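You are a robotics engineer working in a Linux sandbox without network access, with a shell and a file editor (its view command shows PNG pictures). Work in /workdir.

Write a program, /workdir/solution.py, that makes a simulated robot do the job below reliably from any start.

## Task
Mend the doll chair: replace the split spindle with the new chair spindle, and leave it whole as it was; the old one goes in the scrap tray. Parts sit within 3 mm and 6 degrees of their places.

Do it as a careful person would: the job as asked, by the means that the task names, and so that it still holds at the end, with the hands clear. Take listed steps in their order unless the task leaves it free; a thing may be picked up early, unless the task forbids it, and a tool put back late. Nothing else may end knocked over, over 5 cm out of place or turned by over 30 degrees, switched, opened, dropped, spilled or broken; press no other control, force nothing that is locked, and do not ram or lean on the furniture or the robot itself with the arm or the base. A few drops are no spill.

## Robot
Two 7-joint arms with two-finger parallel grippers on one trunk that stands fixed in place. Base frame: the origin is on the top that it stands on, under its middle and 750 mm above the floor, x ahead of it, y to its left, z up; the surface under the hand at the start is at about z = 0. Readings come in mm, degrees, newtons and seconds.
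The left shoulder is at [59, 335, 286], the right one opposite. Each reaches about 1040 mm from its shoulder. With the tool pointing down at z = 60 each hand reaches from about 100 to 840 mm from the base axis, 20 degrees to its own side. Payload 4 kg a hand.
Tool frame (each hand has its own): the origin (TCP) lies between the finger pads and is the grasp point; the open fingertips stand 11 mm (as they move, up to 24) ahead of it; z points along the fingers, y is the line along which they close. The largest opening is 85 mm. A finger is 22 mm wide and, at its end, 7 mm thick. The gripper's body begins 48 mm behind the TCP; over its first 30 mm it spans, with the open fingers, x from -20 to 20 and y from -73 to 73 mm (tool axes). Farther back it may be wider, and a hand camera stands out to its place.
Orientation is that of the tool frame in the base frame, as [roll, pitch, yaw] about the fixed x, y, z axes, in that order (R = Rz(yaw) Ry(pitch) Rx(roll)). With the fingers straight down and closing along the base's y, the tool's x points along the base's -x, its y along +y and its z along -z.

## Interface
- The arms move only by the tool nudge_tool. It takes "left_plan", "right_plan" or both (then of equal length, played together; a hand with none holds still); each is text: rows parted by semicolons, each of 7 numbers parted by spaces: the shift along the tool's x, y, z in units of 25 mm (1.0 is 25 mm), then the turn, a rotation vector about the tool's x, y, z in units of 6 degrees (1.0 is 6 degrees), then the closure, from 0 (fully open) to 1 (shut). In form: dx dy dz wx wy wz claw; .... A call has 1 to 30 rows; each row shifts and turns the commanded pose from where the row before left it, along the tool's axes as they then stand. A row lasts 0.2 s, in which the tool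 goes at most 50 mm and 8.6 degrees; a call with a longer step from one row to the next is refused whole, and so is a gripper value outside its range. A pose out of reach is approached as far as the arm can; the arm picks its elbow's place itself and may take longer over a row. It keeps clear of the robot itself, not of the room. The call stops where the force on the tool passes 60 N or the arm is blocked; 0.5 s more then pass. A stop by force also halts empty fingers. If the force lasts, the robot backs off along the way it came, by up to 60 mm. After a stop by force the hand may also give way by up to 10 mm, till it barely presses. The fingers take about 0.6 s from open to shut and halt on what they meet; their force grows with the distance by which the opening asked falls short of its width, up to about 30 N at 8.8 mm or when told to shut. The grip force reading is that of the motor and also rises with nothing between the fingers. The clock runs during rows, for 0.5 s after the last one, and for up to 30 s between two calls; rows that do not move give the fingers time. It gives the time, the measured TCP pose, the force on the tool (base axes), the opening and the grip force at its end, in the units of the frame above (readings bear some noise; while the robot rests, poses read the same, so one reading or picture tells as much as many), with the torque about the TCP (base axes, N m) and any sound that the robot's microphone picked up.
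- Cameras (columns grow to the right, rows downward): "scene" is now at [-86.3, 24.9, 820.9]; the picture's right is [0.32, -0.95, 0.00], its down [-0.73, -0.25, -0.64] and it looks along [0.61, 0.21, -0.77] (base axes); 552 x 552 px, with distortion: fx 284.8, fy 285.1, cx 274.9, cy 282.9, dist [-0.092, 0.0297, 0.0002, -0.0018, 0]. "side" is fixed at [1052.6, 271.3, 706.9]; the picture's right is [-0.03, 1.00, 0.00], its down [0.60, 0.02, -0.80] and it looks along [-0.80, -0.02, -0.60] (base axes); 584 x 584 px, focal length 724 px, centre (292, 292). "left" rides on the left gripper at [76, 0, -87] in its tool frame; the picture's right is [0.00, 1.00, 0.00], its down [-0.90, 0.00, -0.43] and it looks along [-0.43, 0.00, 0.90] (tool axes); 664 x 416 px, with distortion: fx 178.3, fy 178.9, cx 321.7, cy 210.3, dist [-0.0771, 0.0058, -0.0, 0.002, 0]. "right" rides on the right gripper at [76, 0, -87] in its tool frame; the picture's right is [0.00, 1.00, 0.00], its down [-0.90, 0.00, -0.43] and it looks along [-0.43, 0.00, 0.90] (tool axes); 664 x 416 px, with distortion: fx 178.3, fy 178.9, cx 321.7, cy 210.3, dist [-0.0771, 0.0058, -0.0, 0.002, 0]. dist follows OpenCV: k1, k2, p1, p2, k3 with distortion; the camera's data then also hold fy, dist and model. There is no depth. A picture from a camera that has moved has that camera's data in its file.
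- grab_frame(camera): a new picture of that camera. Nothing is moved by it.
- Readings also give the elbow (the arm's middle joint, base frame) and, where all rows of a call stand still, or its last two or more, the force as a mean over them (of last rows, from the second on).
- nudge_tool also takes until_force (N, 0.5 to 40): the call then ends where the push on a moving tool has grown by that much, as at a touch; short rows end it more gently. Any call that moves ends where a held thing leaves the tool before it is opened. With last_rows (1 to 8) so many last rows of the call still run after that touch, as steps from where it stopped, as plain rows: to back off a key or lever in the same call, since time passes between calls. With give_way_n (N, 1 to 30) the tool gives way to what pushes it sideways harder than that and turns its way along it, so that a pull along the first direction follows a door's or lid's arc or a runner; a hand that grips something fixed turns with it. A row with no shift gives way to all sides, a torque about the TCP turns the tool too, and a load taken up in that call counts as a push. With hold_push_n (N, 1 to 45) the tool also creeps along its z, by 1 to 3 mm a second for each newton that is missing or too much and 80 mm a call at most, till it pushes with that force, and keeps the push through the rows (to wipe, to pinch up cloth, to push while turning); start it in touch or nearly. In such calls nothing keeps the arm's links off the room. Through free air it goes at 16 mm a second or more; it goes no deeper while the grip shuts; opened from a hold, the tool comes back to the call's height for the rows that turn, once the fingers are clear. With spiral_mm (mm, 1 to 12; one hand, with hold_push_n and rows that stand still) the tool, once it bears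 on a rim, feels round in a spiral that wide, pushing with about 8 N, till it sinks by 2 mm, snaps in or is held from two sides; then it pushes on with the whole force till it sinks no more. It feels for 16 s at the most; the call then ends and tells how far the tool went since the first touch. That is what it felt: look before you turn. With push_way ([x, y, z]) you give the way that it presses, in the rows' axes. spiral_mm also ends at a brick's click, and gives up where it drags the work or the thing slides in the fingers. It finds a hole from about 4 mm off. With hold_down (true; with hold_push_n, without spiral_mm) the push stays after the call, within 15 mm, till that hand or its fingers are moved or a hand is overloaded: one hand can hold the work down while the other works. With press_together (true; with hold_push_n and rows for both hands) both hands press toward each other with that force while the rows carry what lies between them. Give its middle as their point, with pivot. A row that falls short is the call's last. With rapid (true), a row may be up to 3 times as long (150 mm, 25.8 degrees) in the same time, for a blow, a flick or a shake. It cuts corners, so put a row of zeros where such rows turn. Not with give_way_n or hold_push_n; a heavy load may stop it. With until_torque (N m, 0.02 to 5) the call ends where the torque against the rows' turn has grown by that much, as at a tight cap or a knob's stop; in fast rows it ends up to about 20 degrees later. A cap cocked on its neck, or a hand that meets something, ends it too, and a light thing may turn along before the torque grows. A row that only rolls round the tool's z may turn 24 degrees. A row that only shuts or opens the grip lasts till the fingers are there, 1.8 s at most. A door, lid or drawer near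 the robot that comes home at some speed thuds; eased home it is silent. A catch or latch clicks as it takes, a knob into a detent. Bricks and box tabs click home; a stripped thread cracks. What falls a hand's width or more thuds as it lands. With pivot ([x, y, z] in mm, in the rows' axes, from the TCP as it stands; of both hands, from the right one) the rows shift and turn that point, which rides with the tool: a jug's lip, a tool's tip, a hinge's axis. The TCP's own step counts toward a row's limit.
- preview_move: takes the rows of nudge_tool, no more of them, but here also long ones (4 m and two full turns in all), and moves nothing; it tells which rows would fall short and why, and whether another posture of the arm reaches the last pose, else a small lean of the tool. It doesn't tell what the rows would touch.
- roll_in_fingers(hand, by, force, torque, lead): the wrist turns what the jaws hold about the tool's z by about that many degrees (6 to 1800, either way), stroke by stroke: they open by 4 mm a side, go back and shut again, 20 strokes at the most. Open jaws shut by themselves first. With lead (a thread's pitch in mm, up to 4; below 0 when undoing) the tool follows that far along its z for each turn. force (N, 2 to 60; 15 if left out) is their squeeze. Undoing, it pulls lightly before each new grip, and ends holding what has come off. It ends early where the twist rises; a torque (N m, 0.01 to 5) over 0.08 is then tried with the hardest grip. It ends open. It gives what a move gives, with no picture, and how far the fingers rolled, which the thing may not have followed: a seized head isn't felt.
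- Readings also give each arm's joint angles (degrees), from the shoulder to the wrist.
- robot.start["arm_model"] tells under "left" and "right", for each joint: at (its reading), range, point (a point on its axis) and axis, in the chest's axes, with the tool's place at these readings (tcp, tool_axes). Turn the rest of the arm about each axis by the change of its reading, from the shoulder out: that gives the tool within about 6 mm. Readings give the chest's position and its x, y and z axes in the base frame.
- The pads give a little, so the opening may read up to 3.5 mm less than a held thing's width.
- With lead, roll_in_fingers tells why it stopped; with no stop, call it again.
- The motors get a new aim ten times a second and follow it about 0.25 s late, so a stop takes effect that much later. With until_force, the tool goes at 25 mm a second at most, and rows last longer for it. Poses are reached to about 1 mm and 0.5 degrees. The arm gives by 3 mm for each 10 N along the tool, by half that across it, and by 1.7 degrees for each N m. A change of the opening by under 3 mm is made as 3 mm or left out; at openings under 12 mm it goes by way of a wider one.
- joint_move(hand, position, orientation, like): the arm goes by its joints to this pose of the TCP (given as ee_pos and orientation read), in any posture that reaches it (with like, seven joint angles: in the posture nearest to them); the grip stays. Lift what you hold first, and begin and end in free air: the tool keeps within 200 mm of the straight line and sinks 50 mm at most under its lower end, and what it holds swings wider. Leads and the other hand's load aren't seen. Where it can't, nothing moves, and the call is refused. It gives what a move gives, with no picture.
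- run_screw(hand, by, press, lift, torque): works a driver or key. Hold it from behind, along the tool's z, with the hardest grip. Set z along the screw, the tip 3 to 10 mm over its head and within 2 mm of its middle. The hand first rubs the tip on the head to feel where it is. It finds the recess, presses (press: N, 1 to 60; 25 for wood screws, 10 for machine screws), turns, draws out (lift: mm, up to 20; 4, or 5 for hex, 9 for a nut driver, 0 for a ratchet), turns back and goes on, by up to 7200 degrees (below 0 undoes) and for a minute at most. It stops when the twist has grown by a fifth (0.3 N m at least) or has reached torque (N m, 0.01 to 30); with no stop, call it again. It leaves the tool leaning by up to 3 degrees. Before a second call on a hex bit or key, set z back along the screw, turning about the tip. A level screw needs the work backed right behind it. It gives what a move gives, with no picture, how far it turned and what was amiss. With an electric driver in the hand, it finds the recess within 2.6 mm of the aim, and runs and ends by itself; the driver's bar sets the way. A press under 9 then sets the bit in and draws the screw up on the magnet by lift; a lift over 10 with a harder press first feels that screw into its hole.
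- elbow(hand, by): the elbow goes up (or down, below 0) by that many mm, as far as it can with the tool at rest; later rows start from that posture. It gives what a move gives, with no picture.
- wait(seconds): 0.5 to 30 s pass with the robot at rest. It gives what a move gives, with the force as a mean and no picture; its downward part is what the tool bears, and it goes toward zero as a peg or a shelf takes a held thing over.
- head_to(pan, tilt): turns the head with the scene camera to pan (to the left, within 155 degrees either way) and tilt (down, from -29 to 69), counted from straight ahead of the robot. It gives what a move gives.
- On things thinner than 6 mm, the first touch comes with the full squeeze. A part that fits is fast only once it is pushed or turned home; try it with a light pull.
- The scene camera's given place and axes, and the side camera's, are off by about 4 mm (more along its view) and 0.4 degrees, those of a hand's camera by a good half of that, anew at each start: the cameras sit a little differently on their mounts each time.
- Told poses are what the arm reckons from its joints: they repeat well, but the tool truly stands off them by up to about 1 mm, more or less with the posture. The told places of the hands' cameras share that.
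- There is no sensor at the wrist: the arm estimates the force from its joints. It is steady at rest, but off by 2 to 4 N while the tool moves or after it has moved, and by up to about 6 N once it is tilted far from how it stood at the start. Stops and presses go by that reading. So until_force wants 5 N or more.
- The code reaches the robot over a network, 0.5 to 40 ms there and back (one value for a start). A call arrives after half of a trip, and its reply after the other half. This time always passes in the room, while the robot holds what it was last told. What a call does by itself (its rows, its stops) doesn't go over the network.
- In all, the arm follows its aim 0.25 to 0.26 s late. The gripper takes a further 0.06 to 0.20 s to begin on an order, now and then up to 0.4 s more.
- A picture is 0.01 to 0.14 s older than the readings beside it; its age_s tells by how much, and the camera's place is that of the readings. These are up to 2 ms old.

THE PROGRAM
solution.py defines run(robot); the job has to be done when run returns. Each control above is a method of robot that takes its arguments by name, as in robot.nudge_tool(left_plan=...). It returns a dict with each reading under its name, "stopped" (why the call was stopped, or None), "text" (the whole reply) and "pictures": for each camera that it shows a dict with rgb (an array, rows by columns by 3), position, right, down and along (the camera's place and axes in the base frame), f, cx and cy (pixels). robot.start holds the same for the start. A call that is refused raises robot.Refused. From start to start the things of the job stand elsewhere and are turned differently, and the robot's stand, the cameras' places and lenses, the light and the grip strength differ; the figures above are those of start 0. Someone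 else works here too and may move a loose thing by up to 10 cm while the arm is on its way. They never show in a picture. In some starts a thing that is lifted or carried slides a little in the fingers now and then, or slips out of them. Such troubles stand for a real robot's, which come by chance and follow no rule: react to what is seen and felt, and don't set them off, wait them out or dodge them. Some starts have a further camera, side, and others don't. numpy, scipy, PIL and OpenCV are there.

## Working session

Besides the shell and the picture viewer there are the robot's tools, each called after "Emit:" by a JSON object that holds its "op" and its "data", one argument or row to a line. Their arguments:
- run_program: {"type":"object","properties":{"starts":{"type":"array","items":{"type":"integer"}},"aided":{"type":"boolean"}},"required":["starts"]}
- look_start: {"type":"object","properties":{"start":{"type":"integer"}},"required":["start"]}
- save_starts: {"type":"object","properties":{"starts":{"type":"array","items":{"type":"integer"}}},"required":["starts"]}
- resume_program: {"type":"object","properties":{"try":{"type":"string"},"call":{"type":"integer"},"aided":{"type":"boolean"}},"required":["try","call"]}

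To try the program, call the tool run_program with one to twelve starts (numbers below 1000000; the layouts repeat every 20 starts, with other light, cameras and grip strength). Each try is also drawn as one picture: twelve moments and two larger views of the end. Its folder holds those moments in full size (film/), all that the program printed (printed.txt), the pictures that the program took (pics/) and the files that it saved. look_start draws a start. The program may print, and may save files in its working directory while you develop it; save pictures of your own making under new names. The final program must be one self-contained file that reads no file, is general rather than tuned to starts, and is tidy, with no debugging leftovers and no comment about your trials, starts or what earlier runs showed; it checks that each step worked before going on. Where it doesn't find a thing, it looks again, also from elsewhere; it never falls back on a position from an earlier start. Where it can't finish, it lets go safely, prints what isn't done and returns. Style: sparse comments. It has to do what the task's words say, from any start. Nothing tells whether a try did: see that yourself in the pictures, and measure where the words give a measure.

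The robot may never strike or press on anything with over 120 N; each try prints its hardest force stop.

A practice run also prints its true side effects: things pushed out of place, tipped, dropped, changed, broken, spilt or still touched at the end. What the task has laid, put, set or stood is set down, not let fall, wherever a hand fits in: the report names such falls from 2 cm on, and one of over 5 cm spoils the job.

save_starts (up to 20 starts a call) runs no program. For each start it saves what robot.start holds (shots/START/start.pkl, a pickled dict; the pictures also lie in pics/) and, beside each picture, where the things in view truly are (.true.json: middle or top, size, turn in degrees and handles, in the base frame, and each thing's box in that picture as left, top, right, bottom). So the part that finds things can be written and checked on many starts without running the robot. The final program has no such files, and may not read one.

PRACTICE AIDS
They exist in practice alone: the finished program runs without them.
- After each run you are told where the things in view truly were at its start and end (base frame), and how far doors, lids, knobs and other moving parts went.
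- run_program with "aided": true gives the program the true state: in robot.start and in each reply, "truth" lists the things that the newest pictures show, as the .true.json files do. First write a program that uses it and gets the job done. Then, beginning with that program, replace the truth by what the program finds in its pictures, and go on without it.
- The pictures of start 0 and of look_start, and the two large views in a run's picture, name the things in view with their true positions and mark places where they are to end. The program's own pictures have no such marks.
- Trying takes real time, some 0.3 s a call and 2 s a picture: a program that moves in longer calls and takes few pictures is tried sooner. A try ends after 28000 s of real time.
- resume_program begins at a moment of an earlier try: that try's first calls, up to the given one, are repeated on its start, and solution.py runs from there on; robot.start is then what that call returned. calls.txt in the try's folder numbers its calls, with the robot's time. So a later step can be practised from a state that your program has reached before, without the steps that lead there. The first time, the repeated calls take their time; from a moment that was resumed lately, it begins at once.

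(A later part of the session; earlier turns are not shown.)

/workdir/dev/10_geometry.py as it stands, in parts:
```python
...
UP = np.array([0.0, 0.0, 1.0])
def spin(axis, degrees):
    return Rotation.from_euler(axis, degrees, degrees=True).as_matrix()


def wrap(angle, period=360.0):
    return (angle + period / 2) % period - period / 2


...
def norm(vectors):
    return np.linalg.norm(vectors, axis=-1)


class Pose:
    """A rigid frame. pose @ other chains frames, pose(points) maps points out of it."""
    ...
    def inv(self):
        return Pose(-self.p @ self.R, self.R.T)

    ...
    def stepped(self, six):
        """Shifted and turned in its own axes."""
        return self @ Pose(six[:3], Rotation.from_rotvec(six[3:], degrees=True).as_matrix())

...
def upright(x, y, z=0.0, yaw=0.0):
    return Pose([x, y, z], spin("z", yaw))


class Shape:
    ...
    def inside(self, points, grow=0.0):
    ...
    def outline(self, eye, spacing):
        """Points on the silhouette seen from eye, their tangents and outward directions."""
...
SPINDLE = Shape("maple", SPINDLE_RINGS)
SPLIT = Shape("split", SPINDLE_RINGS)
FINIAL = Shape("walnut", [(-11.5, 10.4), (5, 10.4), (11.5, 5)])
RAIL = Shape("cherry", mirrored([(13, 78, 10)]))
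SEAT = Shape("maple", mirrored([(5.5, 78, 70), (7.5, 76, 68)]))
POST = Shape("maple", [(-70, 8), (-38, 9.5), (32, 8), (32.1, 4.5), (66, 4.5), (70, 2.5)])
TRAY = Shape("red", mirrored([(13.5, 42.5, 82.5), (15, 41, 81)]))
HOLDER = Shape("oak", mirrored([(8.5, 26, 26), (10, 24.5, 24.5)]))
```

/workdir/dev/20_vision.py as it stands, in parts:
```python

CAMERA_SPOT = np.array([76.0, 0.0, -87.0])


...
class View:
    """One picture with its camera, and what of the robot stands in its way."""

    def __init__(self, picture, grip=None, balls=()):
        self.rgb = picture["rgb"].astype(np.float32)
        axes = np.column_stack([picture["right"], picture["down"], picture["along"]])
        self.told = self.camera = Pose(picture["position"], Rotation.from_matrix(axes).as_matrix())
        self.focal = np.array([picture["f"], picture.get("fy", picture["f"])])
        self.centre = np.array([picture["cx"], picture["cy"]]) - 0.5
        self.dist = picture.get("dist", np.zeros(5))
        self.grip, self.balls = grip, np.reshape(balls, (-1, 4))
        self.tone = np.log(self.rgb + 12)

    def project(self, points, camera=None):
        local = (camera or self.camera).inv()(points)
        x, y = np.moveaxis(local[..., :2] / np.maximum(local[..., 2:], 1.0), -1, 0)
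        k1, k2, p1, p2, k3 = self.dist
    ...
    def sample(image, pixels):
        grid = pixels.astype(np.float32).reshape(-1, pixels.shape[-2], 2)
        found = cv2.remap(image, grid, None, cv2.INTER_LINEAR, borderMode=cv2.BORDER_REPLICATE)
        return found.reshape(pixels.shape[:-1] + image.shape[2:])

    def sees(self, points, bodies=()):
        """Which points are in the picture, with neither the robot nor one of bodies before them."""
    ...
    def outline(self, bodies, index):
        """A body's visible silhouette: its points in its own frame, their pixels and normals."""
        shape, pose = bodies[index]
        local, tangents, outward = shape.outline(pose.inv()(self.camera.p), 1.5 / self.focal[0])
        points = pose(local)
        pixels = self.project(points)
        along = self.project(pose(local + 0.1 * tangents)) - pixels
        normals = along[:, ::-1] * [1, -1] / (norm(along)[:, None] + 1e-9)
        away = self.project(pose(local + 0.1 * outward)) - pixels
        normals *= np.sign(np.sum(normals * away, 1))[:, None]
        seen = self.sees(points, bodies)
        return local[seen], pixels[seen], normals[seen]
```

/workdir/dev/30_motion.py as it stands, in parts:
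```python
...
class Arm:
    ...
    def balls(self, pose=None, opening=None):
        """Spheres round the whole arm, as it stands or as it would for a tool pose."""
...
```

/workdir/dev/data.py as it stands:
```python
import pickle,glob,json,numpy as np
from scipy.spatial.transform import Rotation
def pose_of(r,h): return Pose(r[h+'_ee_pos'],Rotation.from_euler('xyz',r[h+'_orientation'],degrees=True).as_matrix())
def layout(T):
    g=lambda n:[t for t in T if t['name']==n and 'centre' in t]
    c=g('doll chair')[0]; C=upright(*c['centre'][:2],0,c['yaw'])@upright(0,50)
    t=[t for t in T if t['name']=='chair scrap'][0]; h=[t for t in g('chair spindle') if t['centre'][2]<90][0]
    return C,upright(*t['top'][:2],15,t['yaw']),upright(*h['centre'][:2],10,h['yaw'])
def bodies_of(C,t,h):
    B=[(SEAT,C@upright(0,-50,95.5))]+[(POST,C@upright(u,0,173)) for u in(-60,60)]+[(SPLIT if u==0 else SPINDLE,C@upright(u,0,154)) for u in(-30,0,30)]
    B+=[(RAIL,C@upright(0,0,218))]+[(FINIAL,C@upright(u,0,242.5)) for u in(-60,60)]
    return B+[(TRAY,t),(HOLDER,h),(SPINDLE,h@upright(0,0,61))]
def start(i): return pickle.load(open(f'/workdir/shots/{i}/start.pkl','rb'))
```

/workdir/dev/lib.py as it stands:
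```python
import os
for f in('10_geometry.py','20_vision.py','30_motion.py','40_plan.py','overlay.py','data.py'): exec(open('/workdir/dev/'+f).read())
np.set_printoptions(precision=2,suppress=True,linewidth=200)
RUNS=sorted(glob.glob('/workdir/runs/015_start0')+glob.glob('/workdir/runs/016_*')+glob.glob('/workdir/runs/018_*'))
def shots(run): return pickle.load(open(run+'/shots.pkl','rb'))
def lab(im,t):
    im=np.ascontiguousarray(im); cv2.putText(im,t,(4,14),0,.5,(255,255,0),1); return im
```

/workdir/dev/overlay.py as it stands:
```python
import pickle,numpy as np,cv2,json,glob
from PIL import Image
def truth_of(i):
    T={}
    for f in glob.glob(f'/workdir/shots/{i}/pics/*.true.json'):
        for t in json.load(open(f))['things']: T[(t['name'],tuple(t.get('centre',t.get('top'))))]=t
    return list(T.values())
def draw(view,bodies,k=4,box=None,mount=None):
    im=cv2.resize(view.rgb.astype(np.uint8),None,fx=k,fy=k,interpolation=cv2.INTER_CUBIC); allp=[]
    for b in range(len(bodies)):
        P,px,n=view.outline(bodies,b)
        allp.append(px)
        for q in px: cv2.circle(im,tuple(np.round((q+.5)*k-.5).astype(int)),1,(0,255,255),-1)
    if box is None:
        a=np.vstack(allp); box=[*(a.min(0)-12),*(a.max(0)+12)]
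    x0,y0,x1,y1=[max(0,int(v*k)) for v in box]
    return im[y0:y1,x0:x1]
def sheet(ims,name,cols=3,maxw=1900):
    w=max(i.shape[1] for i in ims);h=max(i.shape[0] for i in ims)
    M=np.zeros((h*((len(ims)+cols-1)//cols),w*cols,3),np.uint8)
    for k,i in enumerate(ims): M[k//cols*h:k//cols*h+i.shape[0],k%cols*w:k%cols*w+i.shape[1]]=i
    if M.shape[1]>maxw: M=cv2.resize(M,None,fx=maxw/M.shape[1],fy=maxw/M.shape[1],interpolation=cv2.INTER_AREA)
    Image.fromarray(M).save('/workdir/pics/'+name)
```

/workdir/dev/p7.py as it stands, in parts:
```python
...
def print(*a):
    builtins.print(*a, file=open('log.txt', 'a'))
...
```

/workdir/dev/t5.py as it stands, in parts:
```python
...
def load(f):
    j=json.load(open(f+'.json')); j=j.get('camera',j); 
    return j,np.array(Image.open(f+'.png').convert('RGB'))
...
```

```bash
cd /workdir/dev && cat >> lib.py <<'EOF'
def track(run):
    """yield (shot, view, dict name->list of (shape,pose)) using the truth"""
    mem={}
    for s in shots(run):
        g={}
        for t in s['truth'] or []: g.setdefault(t['name'],[]).append(t)
        mem.update(g)
        if not all(k in mem for k in('doll chair','chair scrap')): continue
        c=mem['doll chair'][0]; C=upright(*c['centre'][:2],0,c['yaw'])@upright(0,50)
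        W={'seat':[(SEAT,C@upright(0,-50,95.5))],'post':[(POST,C@upright(u,0,173)) for u in(-60,60)]}
        def P(t): return Pose(t['centre'],spin('z',t['yaw'])@(spin('y',90) if t.get('tilt',0)>60 else np.eye(3)))
        for n,sh in(('chair spindle',SPINDLE),('split spindle',SPLIT),('crest rail',RAIL),('walnut finial',FINIAL),('spindle holder',HOLDER)):
            W[n]=[(sh,P(t)) for t in g.get(n,[])]
        t=mem['chair scrap'][0]; W['tray']=[(TRAY,upright(*t['top'][:2],15,t['yaw']))]
        R=s['readings']; ra=Arm(None,'right',R)
        v=View(s['pic'],(pose_of(R,'left'),R['left_grip_width']),ra.balls())
        yield s,v,W,C
EOF
cat > c1.py <<'EOF'
exec(open('lib.py').read())
from collections import defaultdict
D=defaultdict(list)
g=np.stack(np.meshgrid(np.arange(100,700,12.),np.arange(100,650,12.),[0.]),-1).reshape(-1,3)
M=np.array([[1,-1,0],[0,1,-1],[1/3,1/3,1/3]])
for run in RUNS:
    refs=[]
    for s,v,W,C in track(run):
        B=[b for k in W for b in W[k]]; names=[k for k in W for b in W[k]]
        ok=v.sees(g,B); t=v.sample(v.tone,v.project(g[ok]))@M.T
        if not refs: refs.append(np.median(t[(t[:,0]>.1)&(t[:,0]<.5)],0)); print(run[-12:],refs[0],ok.sum(),np.percentile(t[:,0],[5,25,50,75,95]))
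        near=norm(t[:,:2]-refs[0][:2])<.08
        if near.sum()<30: print('few',s['tag'],near.sum()); continue
        ref=np.median(t[near],0); D['table'].append(t[::7]-ref); D['ref'].append([ref-refs[0]])
        for i,n in enumerate(names):
            if n=='split spindle' and s['tag'] in('heldsplit','tray'): continue
            P,px,nr=v.outline(B,i)
            if len(px)<10: continue
            size=B[i][0].half[1]*v.focal[0]/norm(B[i][1].p-v.camera.p)
            if size<2.5: continue
            D[n].append((v.sample(v.tone,px-nr*min(size*.7,4))@M.T-ref)[::4])
for k in D:
    a=np.vstack(D[k]); print(k.ljust(15),len(a),*np.percentile(a,[10,25,50,75,90],axis=0).T)
pickle.dump({k:np.vstack(D[k]) for k in D},open('colours.pkl','wb'))
EOF
time python3 c1.py
```

```text
s/015_start0 [0.19 0.19 4.96] 1884 [0.   0.18 0.19 0.2  0.26]
few heldsplit 17
s/016_start1 [0.12 0.18 5.26] 1900 [-0.07  0.09  0.11  0.12  0.14]
few heldsplit 17
/016_start10 [0.14 0.27 4.97] 1850 [0.03 0.05 0.06 0.08 0.15]
few heldrail 20
few parkrail 5
few parked 3
few heldsplit 18
few new 20
few new 23
few insert 24
few insert 14
few fetchrail 6
few heldrail 8
few railover 22
/016_start12 [0.14 0.2  4.99] 1943 [-0.05  0.01  0.11  0.14  0.19]
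s/016_start2 [0.11 0.16 4.68] 1849 [0.06 0.09 0.1  0.11 0.19]
s/016_start4 [0.14 0.19 4.94] 2024 [0.11 0.12 0.14 0.15 0.22]
s/016_start7 [0.14 0.19 4.77] 1992 [0.1  0.12 0.14 0.15 0.23]
/018_start22 [0.15 0.29 4.72] 1848 [0.03 0.06 0.07 0.08 0.16]
few calib 18
few finial1 17
few popped 8
few heldfinial 12
few parkfinial 23
few parked 25
few parkfinial 12
few parked 13
few rail 19
few heldrail 4
few parkrail 7
few parked 7
few split 12
few heldsplit 9
few new 28
few new 24
few insert 8
few insert 9
few inserted 15
few fetchrail 6
few heldrail 9
few railover 5
few railon 20
few fetchfinial 8
few fetchfinial 29
few finialover 10
few snapped 15
/018_start23 [0.18 0.26 5.01] 1871 [-0.04  0.15  0.17  0.19  0.22]
/018_start24 [0.15 0.23 4.88] 2025 [0.12 0.14 0.15 0.16 0.23]
/018_start25 [0.13 0.23 5.11] 1821 [0.07 0.09 0.11 0.14 0.19]
/018_start26 [0.14 0.27 4.85] 1867 [-0.13  0.06  0.07  0.08  0.14]
few calib 15
few parkfinial 9
few parked 7
few parkfinial 8
few parked 9
few split 0
few heldsplit 6
few fetchfinial 9
few fetchfinial 4
/018_start27 [0.11 0.2  4.87] 1987 [0.07 0.08 0.1  0.11 0.19]
/018_start28 [0.14 0.27 5.18] 1859 [-0.06  0.04  0.05  0.07  0.13]
few survey 29
few calib 16
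few finial1 11
few popped 10
few heldfinial 7
few heldrail 9
few heldsplit 20
few new 8
few new 7
few heldnew 9
/018_start29 [0.14 0.22 4.73] 1943 [-0.05  0.12  0.13  0.15  0.2 ]
few heldsplit 19
/018_start31 [0.15 0.26 4.9 ] 1910 [-0.01  0.06  0.07  0.09  0.15]
few calib 10
few pre 22
few finial1 5
few popped 3
few heldfinial 4
few rail 5
few heldrail 7
few parkrail 11
few parked 15
few split 18
few heldsplit 9
few tray 11
few new 7
few new 5
few heldnew 7
few insert 3
few insert 4
few inserted 6
few fetchrail 20
few heldrail 12
few railover 3
few railon 5
few finialover 3
few snapped 7
few end 17
/018_start32 [0.21 0.1  4.56] 1940 [-0.21 -0.18 -0.03 -0.    0.05]
few survey 10
few survey 13
few calib 10
few calib 8
few calib 3
few pre 6
few finial0 0
few finial1 5
few popped 2
few heldfinial 5
few parkfinial 3
few parked 3
few loose 3
few heldfinial 2
few parkfinial 3
few parked 4
few rail 3
few heldrail 6
few parkrail 0
few parked 2
few split 2
few heldsplit 6
few tray 9
few tray 2
few laid 5
few new 0
few new 0
few heldnew 1
few insert 4
few insert 3
few inserted 3
few fetchrail 3
few heldrail 3
few railover 5
few railon 4
few fetchfinial 4
few finialover 1
few snapped 3
few fetchfinial 4
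/018_start33 [0.11 0.17 4.98] 1909 [-0.1   0.08  0.09  0.11  0.15]
/018_start34 [0.14 0.27 4.74] 1904 [-0.11  0.06  0.08  0.09  0.15]
table           84984 [-0.1  -0.06 -0.01  0.01  0.03] [-0.15 -0.08 -0.01  0.01  0.04] [-0.26 -0.12 -0.    0.08  0.19]
ref             542 [-0.02 -0.02 -0.01 -0.    0.  ] [-0.03 -0.02 -0.01 -0.    0.01] [-0.13 -0.06  0.    0.07  0.13]
seat            18753 [-0.11 -0.08 -0.03 -0.02  0.02] [-0.13 -0.06  0.01  0.03  0.06] [0.05 0.23 0.34 0.44 0.51]
post            7939 [-0.08 -0.03 -0.    0.03  0.05] [-0.06  0.01  0.06  0.11  0.14] [-0.31 -0.12  0.08  0.29  0.42]
chair spindle   11797 [-0.08 -0.03  0.    0.03  0.05] [-0.06  0.02  0.07  0.11  0.14] [-0.33 -0.12  0.05  0.21  0.35]
split spindle   2458 [-0.04 -0.    0.03  0.06  0.2 ] [-0.1  -0.03  0.02  0.07  0.1 ] [-0.79 -0.61 -0.44 -0.24 -0.05]
crest rail      15223 [0.09 0.16 0.21 0.25 0.28] [-0.03  0.05  0.11  0.15  0.19] [-0.43 -0.19 -0.    0.13  0.21]
walnut finial   8767 [0.01 0.05 0.1  0.13 0.16] [-0.1  -0.04  0.02  0.08  0.11] [-0.93 -0.72 -0.5  -0.31 -0.16]
tray            12189 [0.38 0.52 0.64 0.75 0.83] [-0.17 -0.1  -0.05 -0.    0.04] [-0.96 -0.76 -0.52 -0.27 -0.14]
spindle holder  4918 [-0.    0.04  0.08  0.1   0.12] [0.02 0.1  0.14 0.18 0.22] [-0.36 -0.07  0.12  0.23  0.29]
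real	0m24.274s
user	0m24.067s
sys	0m0.328s
```

```bash
cd /workdir/dev && sed -i 's/if not refs: refs.append(np.median(t\[(t\[:,0\]>.1)&(t\[:,0\]<.5)\],0)); print(.*$/if not refs: refs.append(np.median(t[norm(g[ok]-[300,335,0])<220],0)); print(run[-12:],refs[0],end=" ")/' c1.py && python3 c1.py && python3 -c "
import pickle,numpy as np,cv2
from PIL import Image
D=pickle.load(open('colours.pkl','rb')); ims=[]
for k in D:
    if k=='ref': continue
    a=D[k]; row=[]
    for i,j,rx,ry in((0,1,(-.4,.9),(-.4,.4)),(0,2,(-.4,.9),(-1.3,.8))):
        H=np.histogram2d(a[:,j],a[:,i],bins=(100,130),range=(ry,rx))[0][::-1]; H=(255*(H/H.max())**.4).astype(np.uint8)
        H=cv2.cvtColor(cv2.resize(H,None,fx=1.7,fy=1.7),cv2.COLOR_GRAY2RGB); x0=int(H.shape[1]*-rx[0]/(rx[1]-rx[0])); y0=int(H.shape[0]*ry[1]/(ry[1]-ry[0]))
        H[:,x0,0]=200; H[y0,:,0]=200; cv2.putText(H,k,(90,14),0,.45,(255,255,0)); row.append(H)
    ims.append(np.vstack(row))
ims.append(ims[0]*0)
Image.fromarray(np.vstack([np.hstack(ims[:5]),np.hstack(ims[5:10])])).save('../pics/a.png')
"
```

```text
s/015_start0 [0.19 0.19 4.95] few heldsplit 17
s/016_start1 [0.12 0.18 5.3 ] few heldsplit 17
/016_start10 [0.06 0.13 5.  ] /016_start12 [0.13 0.2  5.  ] s/016_start2 [0.09 0.15 4.76] s/016_start4 [0.13 0.19 4.96] s/016_start7 [0.13 0.19 4.81] /018_start22 [0.06 0.13 4.77] /018_start23 [0.18 0.26 4.99] /018_start24 [0.15 0.23 4.88] /018_start25 [0.11 0.2  5.11] /018_start26 [0.07 0.14 4.83] /018_start27 [0.09 0.18 4.96] /018_start28 [0.05 0.13 5.22] /018_start29 [0.14 0.21 4.7 ] few heldsplit 19
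/018_start31 [0.07 0.13 4.94] /018_start32 [-0.01  0.12  4.78] /018_start33 [0.1  0.16 5.08] /018_start34 [0.08 0.19 4.76] table           101164 [-0.11 -0.02 -0.    0.01  0.04] [-0.05 -0.02 -0.    0.02  0.05] [-0.22 -0.1  -0.    0.08  0.17]
ref             663 [-0.01 -0.01 -0.    0.    0.01] [-0.01 -0.01 -0.    0.    0.01] [-0.13 -0.08 -0.02  0.02  0.07]
seat            22680 [-0.08 -0.04 -0.02 -0.01  0.03] [-0.03  0.    0.02  0.05  0.08] [0.08 0.25 0.37 0.46 0.52]
post            9697 [-0.05 -0.02  0.01  0.03  0.06] [0.01 0.04 0.08 0.12 0.15] [-0.25 -0.08  0.12  0.31  0.44]
chair spindle   14907 [-0.03 -0.01  0.01  0.03  0.05] [0.01 0.05 0.08 0.12 0.15] [-0.27 -0.08  0.09  0.24  0.37]
split spindle   2955 [-0.    0.01  0.03  0.06  0.21] [-0.03 -0.    0.05  0.09  0.12] [-0.76 -0.58 -0.41 -0.22 -0.05]
crest rail      18804 [0.13 0.19 0.23 0.26 0.29] [0.05 0.09 0.13 0.17 0.2 ] [-0.41 -0.15  0.03  0.15  0.21]
walnut finial   10580 [0.04 0.08 0.11 0.14 0.17] [-0.04  0.    0.05  0.09  0.13] [-0.89 -0.69 -0.48 -0.29 -0.16]
tray            13969 [0.41 0.54 0.67 0.77 0.83] [-0.08 -0.06 -0.02  0.01  0.05] [-0.92 -0.74 -0.51 -0.28 -0.14]
spindle holder  6498 [0.04 0.07 0.09 0.1  0.13] [0.1  0.13 0.16 0.19 0.22] [-0.32 -0.02  0.14  0.23  0.29]
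```

View /workdir/pics/a.png

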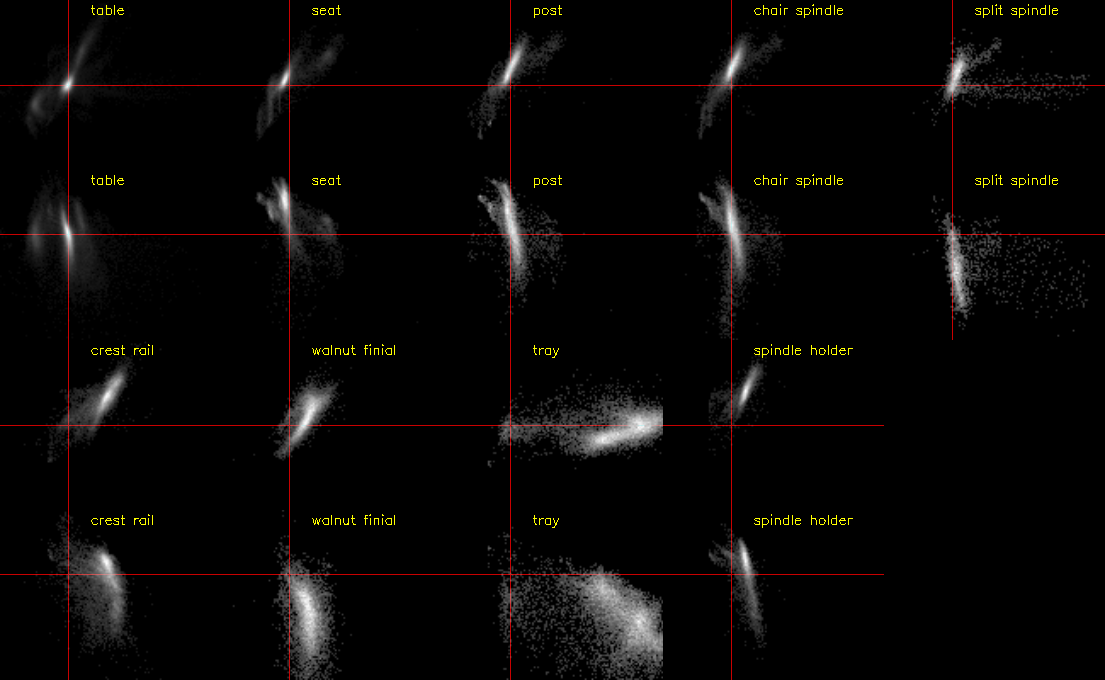

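```bash
cd /workdir/dev && cp 20_vision.py old_vision.txt && cat >> 10_geometry.py <<'EOF'


class Thing:
    """Shapes fixed to one frame, which may ride on another thing or in a hand."""

    def __init__(self, name, *pieces):
        self.name = name
        self.pieces = [piece if isinstance(piece, tuple) else (piece, Pose()) for piece in pieces]
        self.shape = self.pieces[0][0]
        self.carrier, self.local = None, None

    @property
    def pose(self):
        return self.carrier.pose @ self.local if self.carrier else self.local

    def put(self, pose, carrier=None):
        self.carrier, self.local = carrier, carrier.pose.inv() @ pose if carrier else pose

    def rides(self, other):
        return self is other or (isinstance(self.carrier, Thing) and self.carrier.rides(other))

    def bodies(self):
        return [(shape, self.pose @ place) for shape, place in self.pieces]
EOF
python3 - <<'EOF'
s=open('20_vision.py').read()
s=s.replace('''CAMERA_SPOT = np.array([76.0, 0.0, -87.0])
''','''MIX = np.array([[1, -1.45, 0.45], [0, 1, -1], [1 / 3, 1 / 3, 1 / 3]])
COLOURS = {  # redness, yellowness and lightness against the table's (logarithmic): mean, spread
    "maple": ([-0.03, 0.05, 0.28], [0.03, 0.09, 0.22]),
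    "split": ([0.01, 0.05, -0.45], [0.04, 0.08, 0.25]),
    "walnut": ([0.09, 0.05, -0.45], [0.04, 0.08, 0.28]),
    "cherry": ([0.17, 0.12, 0.0], [0.045, 0.08, 0.3]),
    "oak": ([0.02, 0.16, 0.15], [0.03, 0.05, 0.22]),
    "red": ([0.65, -0.02, -0.5], [0.2, 0.12, 0.45]),
}
PLANAR = np.array([1.0, 1.0, 0.0, 0.0, 0.0, 0.5])


def likeness(tones, colour):
    mean, spread = COLOURS[colour]
    return np.exp(-norm((tones - mean) / spread) ** 2 / 4)


def lattice(middle, reach, step):
    line = np.arange(-(reach // step), reach // step + 1) * step
    return np.stack(np.meshgrid(middle[0] + line, middle[1] + line, [0.0]), -1)[:, :, 0]
''')
s=s.replace('''    def __init__(self, picture, grip=None, balls=()):
        self.rgb = picture["rgb"].astype(np.float32)
''','''    def __init__(self, picture, grip=None, balls=(), mount=None):
        self.rgb = picture["rgb"].astype(np.float32) + 12
''')
s=s.replace('''        self.told = self.camera = Pose(picture["position"], Rotation.from_matrix(axes).as_matrix())
''','''        self.told = Pose(picture["position"], Rotation.from_matrix(axes).as_matrix())
        self.camera = self.told @ (mount or Pose())
''')
s=s.replace('''        self.tone = np.log(self.rgb + 12)

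    def project(self, points, camera=None):
        local = (camera or self.camera).inv()(points)
''','''        self.tone = self.contrast = None

    def balance(self, table, bodies):
        """Refer all colours to the table's, given its hue so far. Gives its tone in this picture."""
        tone = cv2.transform(np.log(cv2.GaussianBlur(self.rgb, (0, 0), 0.6)), MIX)
        spots = lattice(self.camera(300 * UP), 200 if table is None else 400, 12).reshape(-1, 3)
        tones = self.sample(tone, self.project(spots[self.sees(spots, bodies)]))
        if table is not None:
            tones = tones[norm((tones - table)[:, :2] * [2, 1]) < 0.08]
        if len(tones) > 30:
            table = np.median(tones, 0)
        self.tone = tone - table.astype(np.float32)
        white = np.exp(np.linalg.solve(MIX, table))
        self.contrast = cv2.transform(self.rgb, MIX * [[3.0], [1.0], [1.0]] / white)
        return table

    def project(self, points):
        local = self.camera.inv()(points)
''')
s+='''
    def edges(self, pixels, normals, colour, reach):
        """How many pixels along each normal a body of that colour ends, and how sure that is."""
        steps = np.arange(-reach - 1.5, reach + 1.6, 0.5)
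        lines = pixels[:, None] + steps[:, None] * normals[:, None]
        beside = 0.8 * normals[:, None, ::-1] * [1, -1]
        profile = sum(self.sample(self.contrast, lines + k * beside) for k in (-1, 0, 1)) / 3
        rise = norm(profile[:, 3:] + profile[:, 2:-1] - profile[:, 1:-2] - profile[:, :-3]) / 2
        rise = (rise[:, 1:] + rise[:, :-1]) / 2
        before, at, after = rise[:, :-2], rise[:, 1:-1], rise[:, 2:]
        like = likeness(self.sample(self.tone, lines), colour)
        inner, outer = like[:, :-6], like[:, 6:]
        sure = ((at >= before) & (at > after)) * at ** 2 / (at ** 2 + 0.07 ** 2)
        sure *= (0.15 + 0.85 * inner) * np.clip(0.6 + inner - outer, 0.1, 1)
        shifts = steps[3:-3] + 0.25 * (after - before) / np.maximum(2 * at - before - after, 1e-6)
        best = np.arange(len(pixels)), np.argmax(sure * np.exp(-(steps[3:-3] / reach) ** 2), 1)
        return np.clip(shifts[best], -reach, reach), sure[best]

    def pulls(self, points, normals):
        """Pixels gained along each normal for a millimetre along each base axis."""
        here = self.project(points)
        return np.stack([np.sum((self.project(points + axis / 10) - here) * normals, 1) * 10
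                         for axis in np.eye(3)], 1)


def levers(frame, points, pulls):
    return np.c_[pulls @ frame.R, np.radians(np.cross(points - frame.p, pulls)) @ frame.R]


def evidence(view, things, chosen, reach):
    """For each chosen thing's shapes: outline points, their normals, the edges' offsets and weights."""
    owners = [thing for thing in things for _ in thing.pieces]
    bodies = [body for thing in things for body in thing.bodies()]
    for index, owner in enumerate(owners):
        if any(owner.rides(thing) for thing in chosen):
            points, pixels, normals = view.outline(bodies, index)
            if len(points):
                yield owner, points, normals, *view.edges(pixels, normals, bodies[index][0].colour, reach)


def fit(views, things, free, reaches=(3, 2, 1.5), mount_spread=np.zeros(6)):
    """Move the free things (each with its six spreads) and the camera's mount onto the edges seen."""
    spread = np.concatenate([*free.values(), mount_spread])
    total = np.zeros(len(spread))
    for reach in reaches:
        rows, misses, weights = [], [], []
        for view in views:
            for owner, points, normals, shifts, sure in evidence(view, things, free, reach):
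                pulls = view.pulls(points, normals)
                rows.append(np.hstack([levers(thing.pose, points, pulls) * owner.rides(thing) for thing in free]
                                      + [-levers(view.camera, points, pulls)]))
                misses.append(shifts)
                weights.append(sure)
        if not rows:
            return
        rows, misses, weights = np.vstack(rows) * spread, np.concatenate(misses), np.concatenate(weights)
        step = np.zeros(len(spread))
        for scale in np.geomspace(reach, 0.3 + reach / 8, 6):
            trust = weights / (1 + ((misses - rows @ step) / scale) ** 2) ** 2
            step = np.linalg.solve(rows.T @ (trust[:, None] * rows) + np.eye(len(spread)),
                                   rows.T @ (trust * misses) - total)
        total += step
        *moves, remount = (step * spread).reshape(-1, 6)
        for thing, move in zip(free, moves):
            thing.local = thing.local.stepped(move)
        for view in views:
            view.camera = view.camera.stepped(remount)


def support(views, things, thing):
    """How well the pictures bear out a thing's outline, from 0 to 1."""
    found = [sure * np.exp(-shifts ** 2 / 1.5) for view in views
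             for _, _, _, shifts, sure in evidence(view, things, [thing], 1.5)]
    return float(np.concatenate(found).sum() / (sum(map(len, found)) + 8)) if found else 0.0


def sweep(views, bodies, middle, reach, step, count):
    """The likeliest places on the table for bodies that keep their heights and turn about z."""
    grid = lattice(middle, reach, step)
    size = max(norm(pose.p[:2]) + norm(shape.half) for shape, pose in bodies) + 10
    patch = lattice([0, 0], size, step)
    layers = {}
    for shape, pose in bodies:
        key = shape.colour, round(pose.p[2])
        if key not in layers:
            spots = (grid + key[1] * UP).reshape(-1, 3)
            total, seen = np.zeros(len(spots)), np.zeros(len(spots))
            for view in views:
                some = view.sees(spots)
                total[some] += likeness(view.sample(view.tone, view.project(spots[some])), key[0])
                seen += some
            layers[key] = (total / (seen + 0.2)).reshape(grid.shape[:2]).astype(np.float32)
    scores, yaws = [], np.arange(0, 360, np.clip(np.degrees(1.5 * step / size), 4, 15))
    for yaw in yaws:
        kernels = dict.fromkeys(layers, 0.0)
        for shape, pose in bodies:
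            local = (upright(0, 0, 0, yaw) @ pose).inv()(patch + pose.p[2] * UP)
            core, rim = shape.inside(local), shape.inside(local, 10) & ~shape.inside(local, 3)
            weight = np.sqrt(core.sum())
            kernels[shape.colour, round(pose.p[2])] += weight * (core / core.sum() - 0.7 * rim / rim.sum())
        scores.append(sum(cv2.filter2D(layers[key], -1, kernel) for key, kernel in kernels.items()))
    scores, found = np.array(scores), []
    for _ in range(count):
        turn, row, column = np.unravel_index(np.argmax(scores), scores.shape)
        found.append(upright(*grid[row, column, :2], 0, yaws[turn]))
        scores[:, norm(grid - grid[row, column]) < 15] = -np.inf
    return found
'''
s=s.replace('''        """A body's visible silhouette: its points in its own frame, their pixels and normals."""''','''        """A body's visible silhouette: its points, their pixels and outward normals."""''').replace("return local[seen], pixels[seen], normals[seen]","return points[seen], pixels[seen], normals[seen]")
s=s.replace('''        grid = pixels.astype(np.float32).reshape(-1, pixels.shape[-2], 2)
        found = cv2.remap(image, grid, None, cv2.INTER_LINEAR, borderMode=cv2.BORDER_REPLICATE)
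        return found.reshape(pixels.shape[:-1] + image.shape[2:])
''','''        grid = np.resize(pixels, (pixels.size // 512 + 1, 256, 2)).astype(np.float32)
        found = cv2.remap(image, grid, None, cv2.INTER_LINEAR, borderMode=cv2.BORDER_REPLICATE)
        return found.reshape(-1, 3)[:pixels.size // 2].reshape(*pixels.shape[:-1], 3)
''')
open('20_vision.py','w').write(s)
o=open('overlay.py').read().replace("view.rgb.astype(np.uint8)","(view.rgb-12).astype(np.uint8)"); open('overlay.py','w').write(o)
EOF
cat >> lib.py <<'EOF'
def view_of(s,mount=None):
    R=s['readings']; return View(s['pic'],(pose_of(R,'left'),R['left_grip_width']),Arm(None,'right',R).balls(),mount)
def world():
    W={}
    W['chair']=c=Thing('chair',(SEAT,upright(0,-50,95.5)),*[(POST,upright(u,0,173)) for u in(-60,60)],*[(SPINDLE,upright(u,0,154)) for u in(-30,30)])
    W['tray']=Thing('tray',(TRAY,upright(0,0,15))); W['holder']=Thing('holder',(HOLDER,upright(0,0,10)))
    for n,sh,car,p in(('split',SPLIT,c,(0,0,154)),('rail',RAIL,c,(0,0,218)),('f0',FINIAL,c,(-60,0,242.5)),('f1',FINIAL,c,(60,0,242.5)),('new',SPINDLE,W['holder'],(0,0,71))):
        W[n]=t=Thing(n,sh); t.carrier,t.local=car,upright(*p)
    return W
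def known(W): return [t for t in W.values() if all(x.local is not None for x in W.values() if t.rides(x))]
def true_layout(T):
    g=lambda n:[t for t in T if t['name']==n]
    C,t,h=layout(T); 
    pts=[(C.inv()(x['centre']),x['centre']) for n in('chair spindle','split spindle','walnut finial','crest rail') for x in g(n) if x['centre'][2]>140]
    A=np.array([[30*round(l[0]/30),0] for l,p in pts]+[[0,-50]]); B=np.array([p[:2] for l,p in pts]+[g('doll chair')[0]['centre'][:2]])
    a,b=A-A.mean(0),B-B.mean(0); yaw=np.degrees(np.arctan2((a[:,0]*b[:,1]-a[:,1]*b[:,0]).sum(),(a*b).sum()))
    yaw=C.yaw+np.clip(wrap(yaw-C.yaw),-.5,.5)
    return dict(chair=upright(*(B.mean(0)-spin('z',yaw)[:2,:2]@A.mean(0)),0,yaw),tray=upright(*t.p[:2],0,t.yaw),holder=upright(*h.p[:2],0,h.yaw))
EOF
cat > v1.py <<'EOF'
exec(open('lib.py').read())
import time,sys
for run in RUNS[int(sys.argv[1])::2]:
    S=shots(run); V=[view_of(s) for s in S[:2]]; tab=None
    for v in V: tab=v.balance(tab,[])
    T=true_layout(S[0]['truth']+[t for t in S[1]['truth'] if t not in S[0]['truth']]); W=world(); out=run[-8:]
    for n,per,step in(('chair',360,4),('tray',180,5),('holder',90,3)):
        t0=time.time(); th=W[n]; th.local=Pose()
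        B=[b for t in W.values() if t.rides(th) for b in t.bodies()]
        res=[]
        for p in sweep(V,B,[350,350],500,step,4):
            th.local=p; fit(V,known(W),{th:10*PLANAR},(4,3,2,1.5)); res.append((support(V,known(W),th),th.local))
        th.local=max(res,key=lambda r:r[0])[1]
        ok=[norm(r[1].p-T[n].p)<10 and abs(wrap(r[1].yaw-T[n].yaw,per))<10 for r in res]
        out+=f" | {n} {(th.local.p-T[n].p)[:2].round(1)} {wrap(th.local.yaw-T[n].yaw,per):.1f} "+' '.join(f"{r[0]:.2f}{'*' if o else ''}" for r,o in zip(res,ok))+f" {time.time()-t0:.0f}s"
    print(out)
EOF
export OMP_NUM_THREADS=1; (python3 v1.py 0 > o0.txt & python3 v1.py 1 > o1.txt; wait); cat o0.txt o1.txt
```

```text
5_start0 | chair [0.1 1. ] 0.3 0.55* 0.28 0.12 0.28 5s | tray [-0.3  0.5] 0.6 0.77* 0.77* 0.77* 0.51 0s | holder [-0.6  1.2] -1.1 0.59* 0.57* 0.16 0.15 2s
_start10 | chair [ 0.7 -0.9] -0.3 0.55* 0.32 0.32 0.11 4s | tray [ 0.5 -1.3] -0.0 0.75* 0.45 0.48 0.27 0s | holder [ 2.  -1.4] -0.0 0.42* 0.13 0.42* 0.11 2s
6_start2 | chair [ 0.9 -1.3] -0.3 0.55* 0.35 0.55* 0.19 5s | tray [ 1.2 -2.3] -0.1 0.79* 0.50 0.79* 0.50 0s | holder [ 1.1 -1.7] 0.1 0.47* 0.27 0.05 0.32 2s
6_start7 | chair [1.9 0.6] 0.2 0.48* 0.15 0.15 0.18 5s | tray [0.7 0.3] -0.0 0.72* 0.72* 0.47 0.44 0s | holder [1.  1.4] 0.9 0.37* 0.37* 0.16 0.37* 2s
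_start23 | chair [-3.8 -0.3] -0.1 0.23* 0.17 0.11 0.13 4s | tray [-4.1 -2.5] 0.2 0.63* 0.63* 0.63* 0.64* 0s | holder [-213.  -562.1] -14.1 0.09 0.05 0.05 0.05 2s
_start25 | chair [ 0.1 -2.3] -0.2 0.38* 0.28* 0.20 0.23 4s | tray [ 1.2 -2.4] -0.9 0.65* 0.65* 0.41 0.64* 0s | holder [-456. -406.] 32.2 0.04 0.10 0.04 0.08 2s
_start27 | chair [ 1.8 -2.2] -0.1 0.55* 0.31 0.55* 0.15 5s | tray [ 0.5 -1.7] -0.2 0.80* 0.80* 0.50 0.50 0s | holder [ 1.6 -1.1] 0.4 0.48* 0.20* 0.48* 0.48* 2s
_start29 | chair [ 1.  -0.8] -0.2 0.50* 0.29 0.31 0.51* 5s | tray [0.7 0.3] 0.3 0.72* 0.49 0.72* 0.45 0s | holder [1.5 0.5] -0.5 0.47* 0.30 0.48* 0.28 2s
_start32 | chair [-0.5 -0.4] 0.4 0.45* 0.22 0.18 0.17 4s | tray [-0.9  0.1] 0.3 0.72* 0.72* 0.49 0.72* 0s | holder [-7.9  0.7] 0.9 0.34* 0.25 0.06 0.23 2s
_start34 | chair [-1.   1.4] 0.3 0.45* 0.30 0.12 0.45* 4s | tray [-1.1  3.5] 0.1 0.70* 0.70* 0.43 0.69* 0s | holder [-0.5  2.3] -0.4 0.50* 0.50* 0.30 0.32* 2s
6_start1 | chair [-2.4  2.5] 0.0 0.35* 0.08 0.11 0.12 4s | tray [-1.5  0.9] -0.3 0.68* 0.47 0.49 0.68* 0s | holder [-150.4 -596.6] 24.1 0.09 0.13 0.10 0.07 2s
_start12 | chair [-1.7 -0.2] 0.4 0.46* 0.46* 0.44* 0.17 4s | tray [-1.3  0.5] 0.7 0.68* 0.68* 0.45 0.68* 0s | holder [-9.9  0.9] 1.4 0.24* 0.12 0.10 0.23* 2s
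6_start4 | chair [-3.2  1.9] 0.1 0.51* 0.28 0.23 0.28* 5s | tray [-1.5  1.5] 0.2 0.75* 0.49 0.47 0.43 0s | holder [-2.8  1.4] 1.5 0.47* 0.34 0.05 0.34 2s
_start22 | chair [-0.8 -2.8] -0.1 0.46* 0.45* 0.29* 0.17 5s | tray [-2.7 -1.8] 0.4 0.64* 0.60* 0.49 0.43 0s | holder [-3.8 -2.4] 1.6 0.47* 0.28* 0.21 0.21 2s
_start24 | chair [2.8 3.4] 0.3 0.42* 0.22 0.25 0.17 4s | tray [-0.7  3.7] 0.2 0.70* 0.47* 0.45 0.43 0s | holder [0.5 3.7] 2.8 0.44* 0.44* 0.07 0.10 2s
_start26 | chair [ 1.9 -1.2] 0.1 0.48* 0.48* 0.29 0.10 4s | tray [-0.8 -0.4] 0.3 0.78* 0.78* 0.51 0.78* 0s | holder [1.1 0.4] 0.4 0.49* 0.23 0.49* 0.10 2s
_start28 | chair [-3.2 -3. ] -0.3 0.46* 0.27 0.45* 0.13 5s | tray [-4.9 -2.7] -1.1 0.73* 0.72* 0.47 0.22 0s | holder [-3.2 -4.1] 2.2 0.33* 0.28 0.12 0.07 2s
_start31 | chair [ 5.6 -2.6] 0.1 0.49* 0.31* 0.12 0.09 5s | tray [ 3.7 -0. ] -0.1 0.72* 0.46 0.46 0.72* 1s | holder [ 7.2 -0.6] -4.0 0.49* 0.11 0.18 0.19 2s
_start33 | chair [-1.6  0.7] -0.1 0.47* 0.17 0.22 0.23 4s | tray [-2.2  2.4] 0.2 0.80* 0.80* 0.80* 0.80* 0s | holder [-1.3  1.7] 1.1 0.50* 0.13 0.19 0.20 2s
```

```bash
cd /workdir/dev && python3 -c "
exec(open('lib.py').read())
ims=[]
for r in ('018_start23','018_start25','016_start1','016_start12','018_start28'):
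    S=shots('../runs/'+r);T=true_layout(S[0]['truth']+S[1]['truth']); tab=None
    for s in S[:2]:
        v=view_of(s); tab=v.balance(tab,[]); c=v.project(T['holder']([0,0,50])).astype(int); print(r,tab,c,v.sample(v.tone,v.project(T['holder']([[18,18,15],[-18,18,15],[18,-18,15],[0,0,71]]))).round(2).tolist())
        ims.append(cv2.resize(s['pic']['rgb'][max(c[1]-40,0):c[1]+40,max(c[0]-50,0):c[0]+50],None,fx=3.5,fy=3.5,interpolation=cv2.INTER_CUBIC))
sheet(ims[::2]+ims[1::2],'a.png',5)
"
```

```text
018_start23 [0.06 0.26 5.  ] [258 183] [[-0.07000000029802322, -0.009999999776482582, 0.3100000023841858], [-0.009999999776482582, 0.11999999731779099, 0.07000000029802322], [-0.029999999329447746, 0.11999999731779099, 0.1599999964237213], [-0.05999999865889549, 0.009999999776482582, 0.25999999046325684]]
018_start23 [0.06 0.25 5.01] [356 170] [[-0.05000000074505806, 0.05999999865889549, 0.2800000011920929], [-0.029999999329447746, 0.09000000357627869, 0.25], [-0.03999999910593033, 0.05999999865889549, 0.27000001072883606], [-0.03999999910593033, -0.15000000596046448, 0.44999998807907104]]
018_start25 [0.02 0.2  5.08] [238  98] [[-0.019999999552965164, 0.09000000357627869, 0.17000000178813934], [-0.009999999776482582, 0.14000000059604645, 0.23999999463558197], [0.029999999329447746, 0.2199999988079071, 0.09000000357627869], [-0.029999999329447746, 0.07000000029802322, 0.11999999731779099]]
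018_start25 [0.01 0.2  5.13] [408  99] [[-0.05000000074505806, 0.23999999463558197, 0.20000000298023224], [-0.009999999776482582, 0.20000000298023224, 0.10000000149011612], [0.0, 0.18000000715255737, -0.009999999776482582], [-0.029999999329447746, 0.03999999910593033, 0.23999999463558197]]
016_start1 [0.04 0.18 5.25] [260 147] [[-0.11999999731779099, 0.07999999821186066, 0.2199999988079071], [-0.14000000059604645, 0.07000000029802322, 0.23999999463558197], [-0.05999999865889549, 0.12999999523162842, 0.14000000059604645], [-0.05999999865889549, 0.10999999940395355, 0.11999999731779099]]
016_start1 [0.03 0.19 5.29] [384 148] [[-0.12999999523162842, 0.1599999964237213, 0.15000000596046448], [-0.1599999964237213, 0.11999999731779099, 0.1899999976158142], [-0.05000000074505806, -0.07999999821186066, 0.23000000417232513], [-0.05000000074505806, -0.12999999523162842, 0.2800000011920929]]
016_start12 [0.04 0.19 5.  ] [262 285] [[0.029999999329447746, 0.07999999821186066, 0.23999999463558197], [0.029999999329447746, 0.10999999940395355, 0.27000001072883606], [0.03999999910593033, 0.14000000059604645, -0.03999999910593033], [-0.009999999776482582, 0.09000000357627869, 0.07999999821186066]]
016_start12 [0.04 0.19 4.99] [267 245] [[0.03999999910593033, 0.10999999940395355, 0.2199999988079071], [0.0, 0.10000000149011612, 0.17000000178813934], [0.029999999329447746, 0.14000000059604645, 0.029999999329447746], [-0.009999999776482582, 0.09000000357627869, 0.1599999964237213]]
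018_start28 [-0.    0.13  5.22] [264  93] [[0.009999999776482582, 0.10999999940395355, 0.10000000149011612], [0.019999999552965164, 0.11999999731779099, 0.18000000715255737], [0.019999999552965164, 0.17000000178813934, -0.009999999776482582], [-0.0, 0.05999999865889549, 0.12999999523162842]]
018_start28 [-0.01  0.13  5.12] [427 119] [[0.019999999552965164, 0.15000000596046448, -0.029999999329447746], [0.019999999552965164, 0.1599999964237213, 0.05000000074505806], [-0.009999999776482582, 0.07000000029802322, 0.20000000298023224], [-0.009999999776482582, 0.029999999329447746, 0.14000000059604645]]
```

View /workdir/pics/a.png

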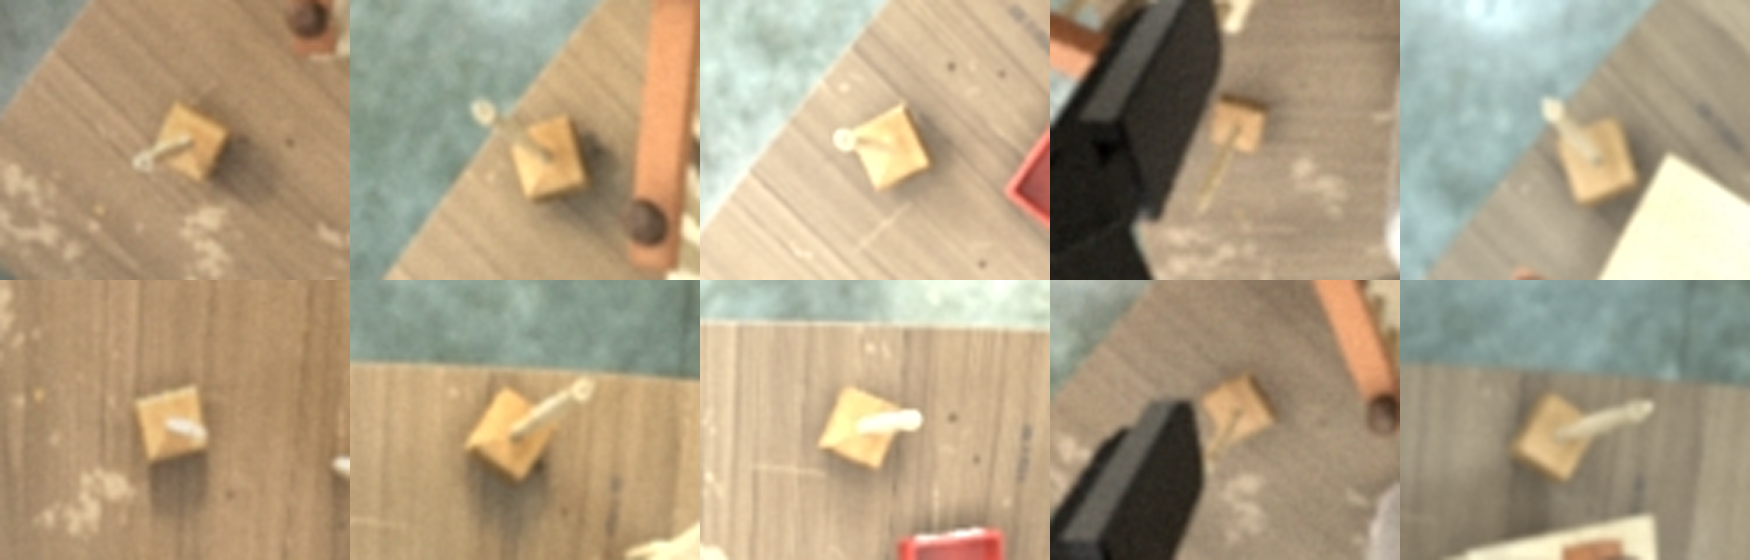

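```bash
cd /workdir/dev && cat > c2.py <<'EOF'
exec(open('lib.py').read())
ims=[]
for r in ('018_start23','018_start25','016_start1','016_start12','018_start32'):
    A={}; tops=[]
    for s,_,W,C in track('../runs/'+r):
        v=view_of(s); B=[b for k in W for b in W[k]]; names=[k for k in W for b in W[k]]
        bl=cv2.GaussianBlur(v.rgb,(0,0),.6); tops.append(np.percentile(bl.reshape(-1,3),99.8,axis=0)-12)
        for i,n in enumerate(names):
            P,px,nr=v.outline(B,i)
            size=B[i][0].half[1]*v.focal[0]/norm(B[i][1].p-v.camera.p)
            if len(px)>10 and size>3: A.setdefault(n,[]).append(v.sample(bl,px-nr*min(size*.7,4))-12)
    print(r,np.percentile(tops,[10,50,90],axis=0).round().tolist())
    im=np.zeros((270,540,3),np.uint8)
    for n,col in(('seat',(255,255,255)),('post',(150,150,255)),('crest rail',(255,60,60)),('spindle holder',(0,255,0))):
        a=np.vstack(A[n]).astype(int).clip(0,255); a=a[::max(1,len(a)//1500)]
        im[269-a[:,0],a[:,2]]=col; im[269-a[:,1],270+a[:,2]]=col
    im[269-np.arange(256),np.arange(256)]=90; im[269-np.arange(256),270+np.arange(256)]=90
    ims.append(lab(im,r))
sheet(ims,'a.png',3)
EOF
python3 c2.py
```

```text
018_start23 [[226.0, 223.0, 213.0], [234.0, 229.0, 224.0], [248.0, 247.0, 245.0]]
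018_start25 [[254.0, 247.0, 226.0], [255.0, 255.0, 253.0], [255.0, 255.0, 255.0]]
016_start1 [[255.0, 255.0, 255.0], [255.0, 255.0, 255.0], [255.0, 255.0, 255.0]]
016_start12 [[251.0, 243.0, 228.0], [255.0, 254.0, 244.0], [255.0, 255.0, 251.0]]
018_start32 [[206.0, 233.0, 246.0], [214.0, 249.0, 255.0], [226.0, 255.0, 255.0]]
```

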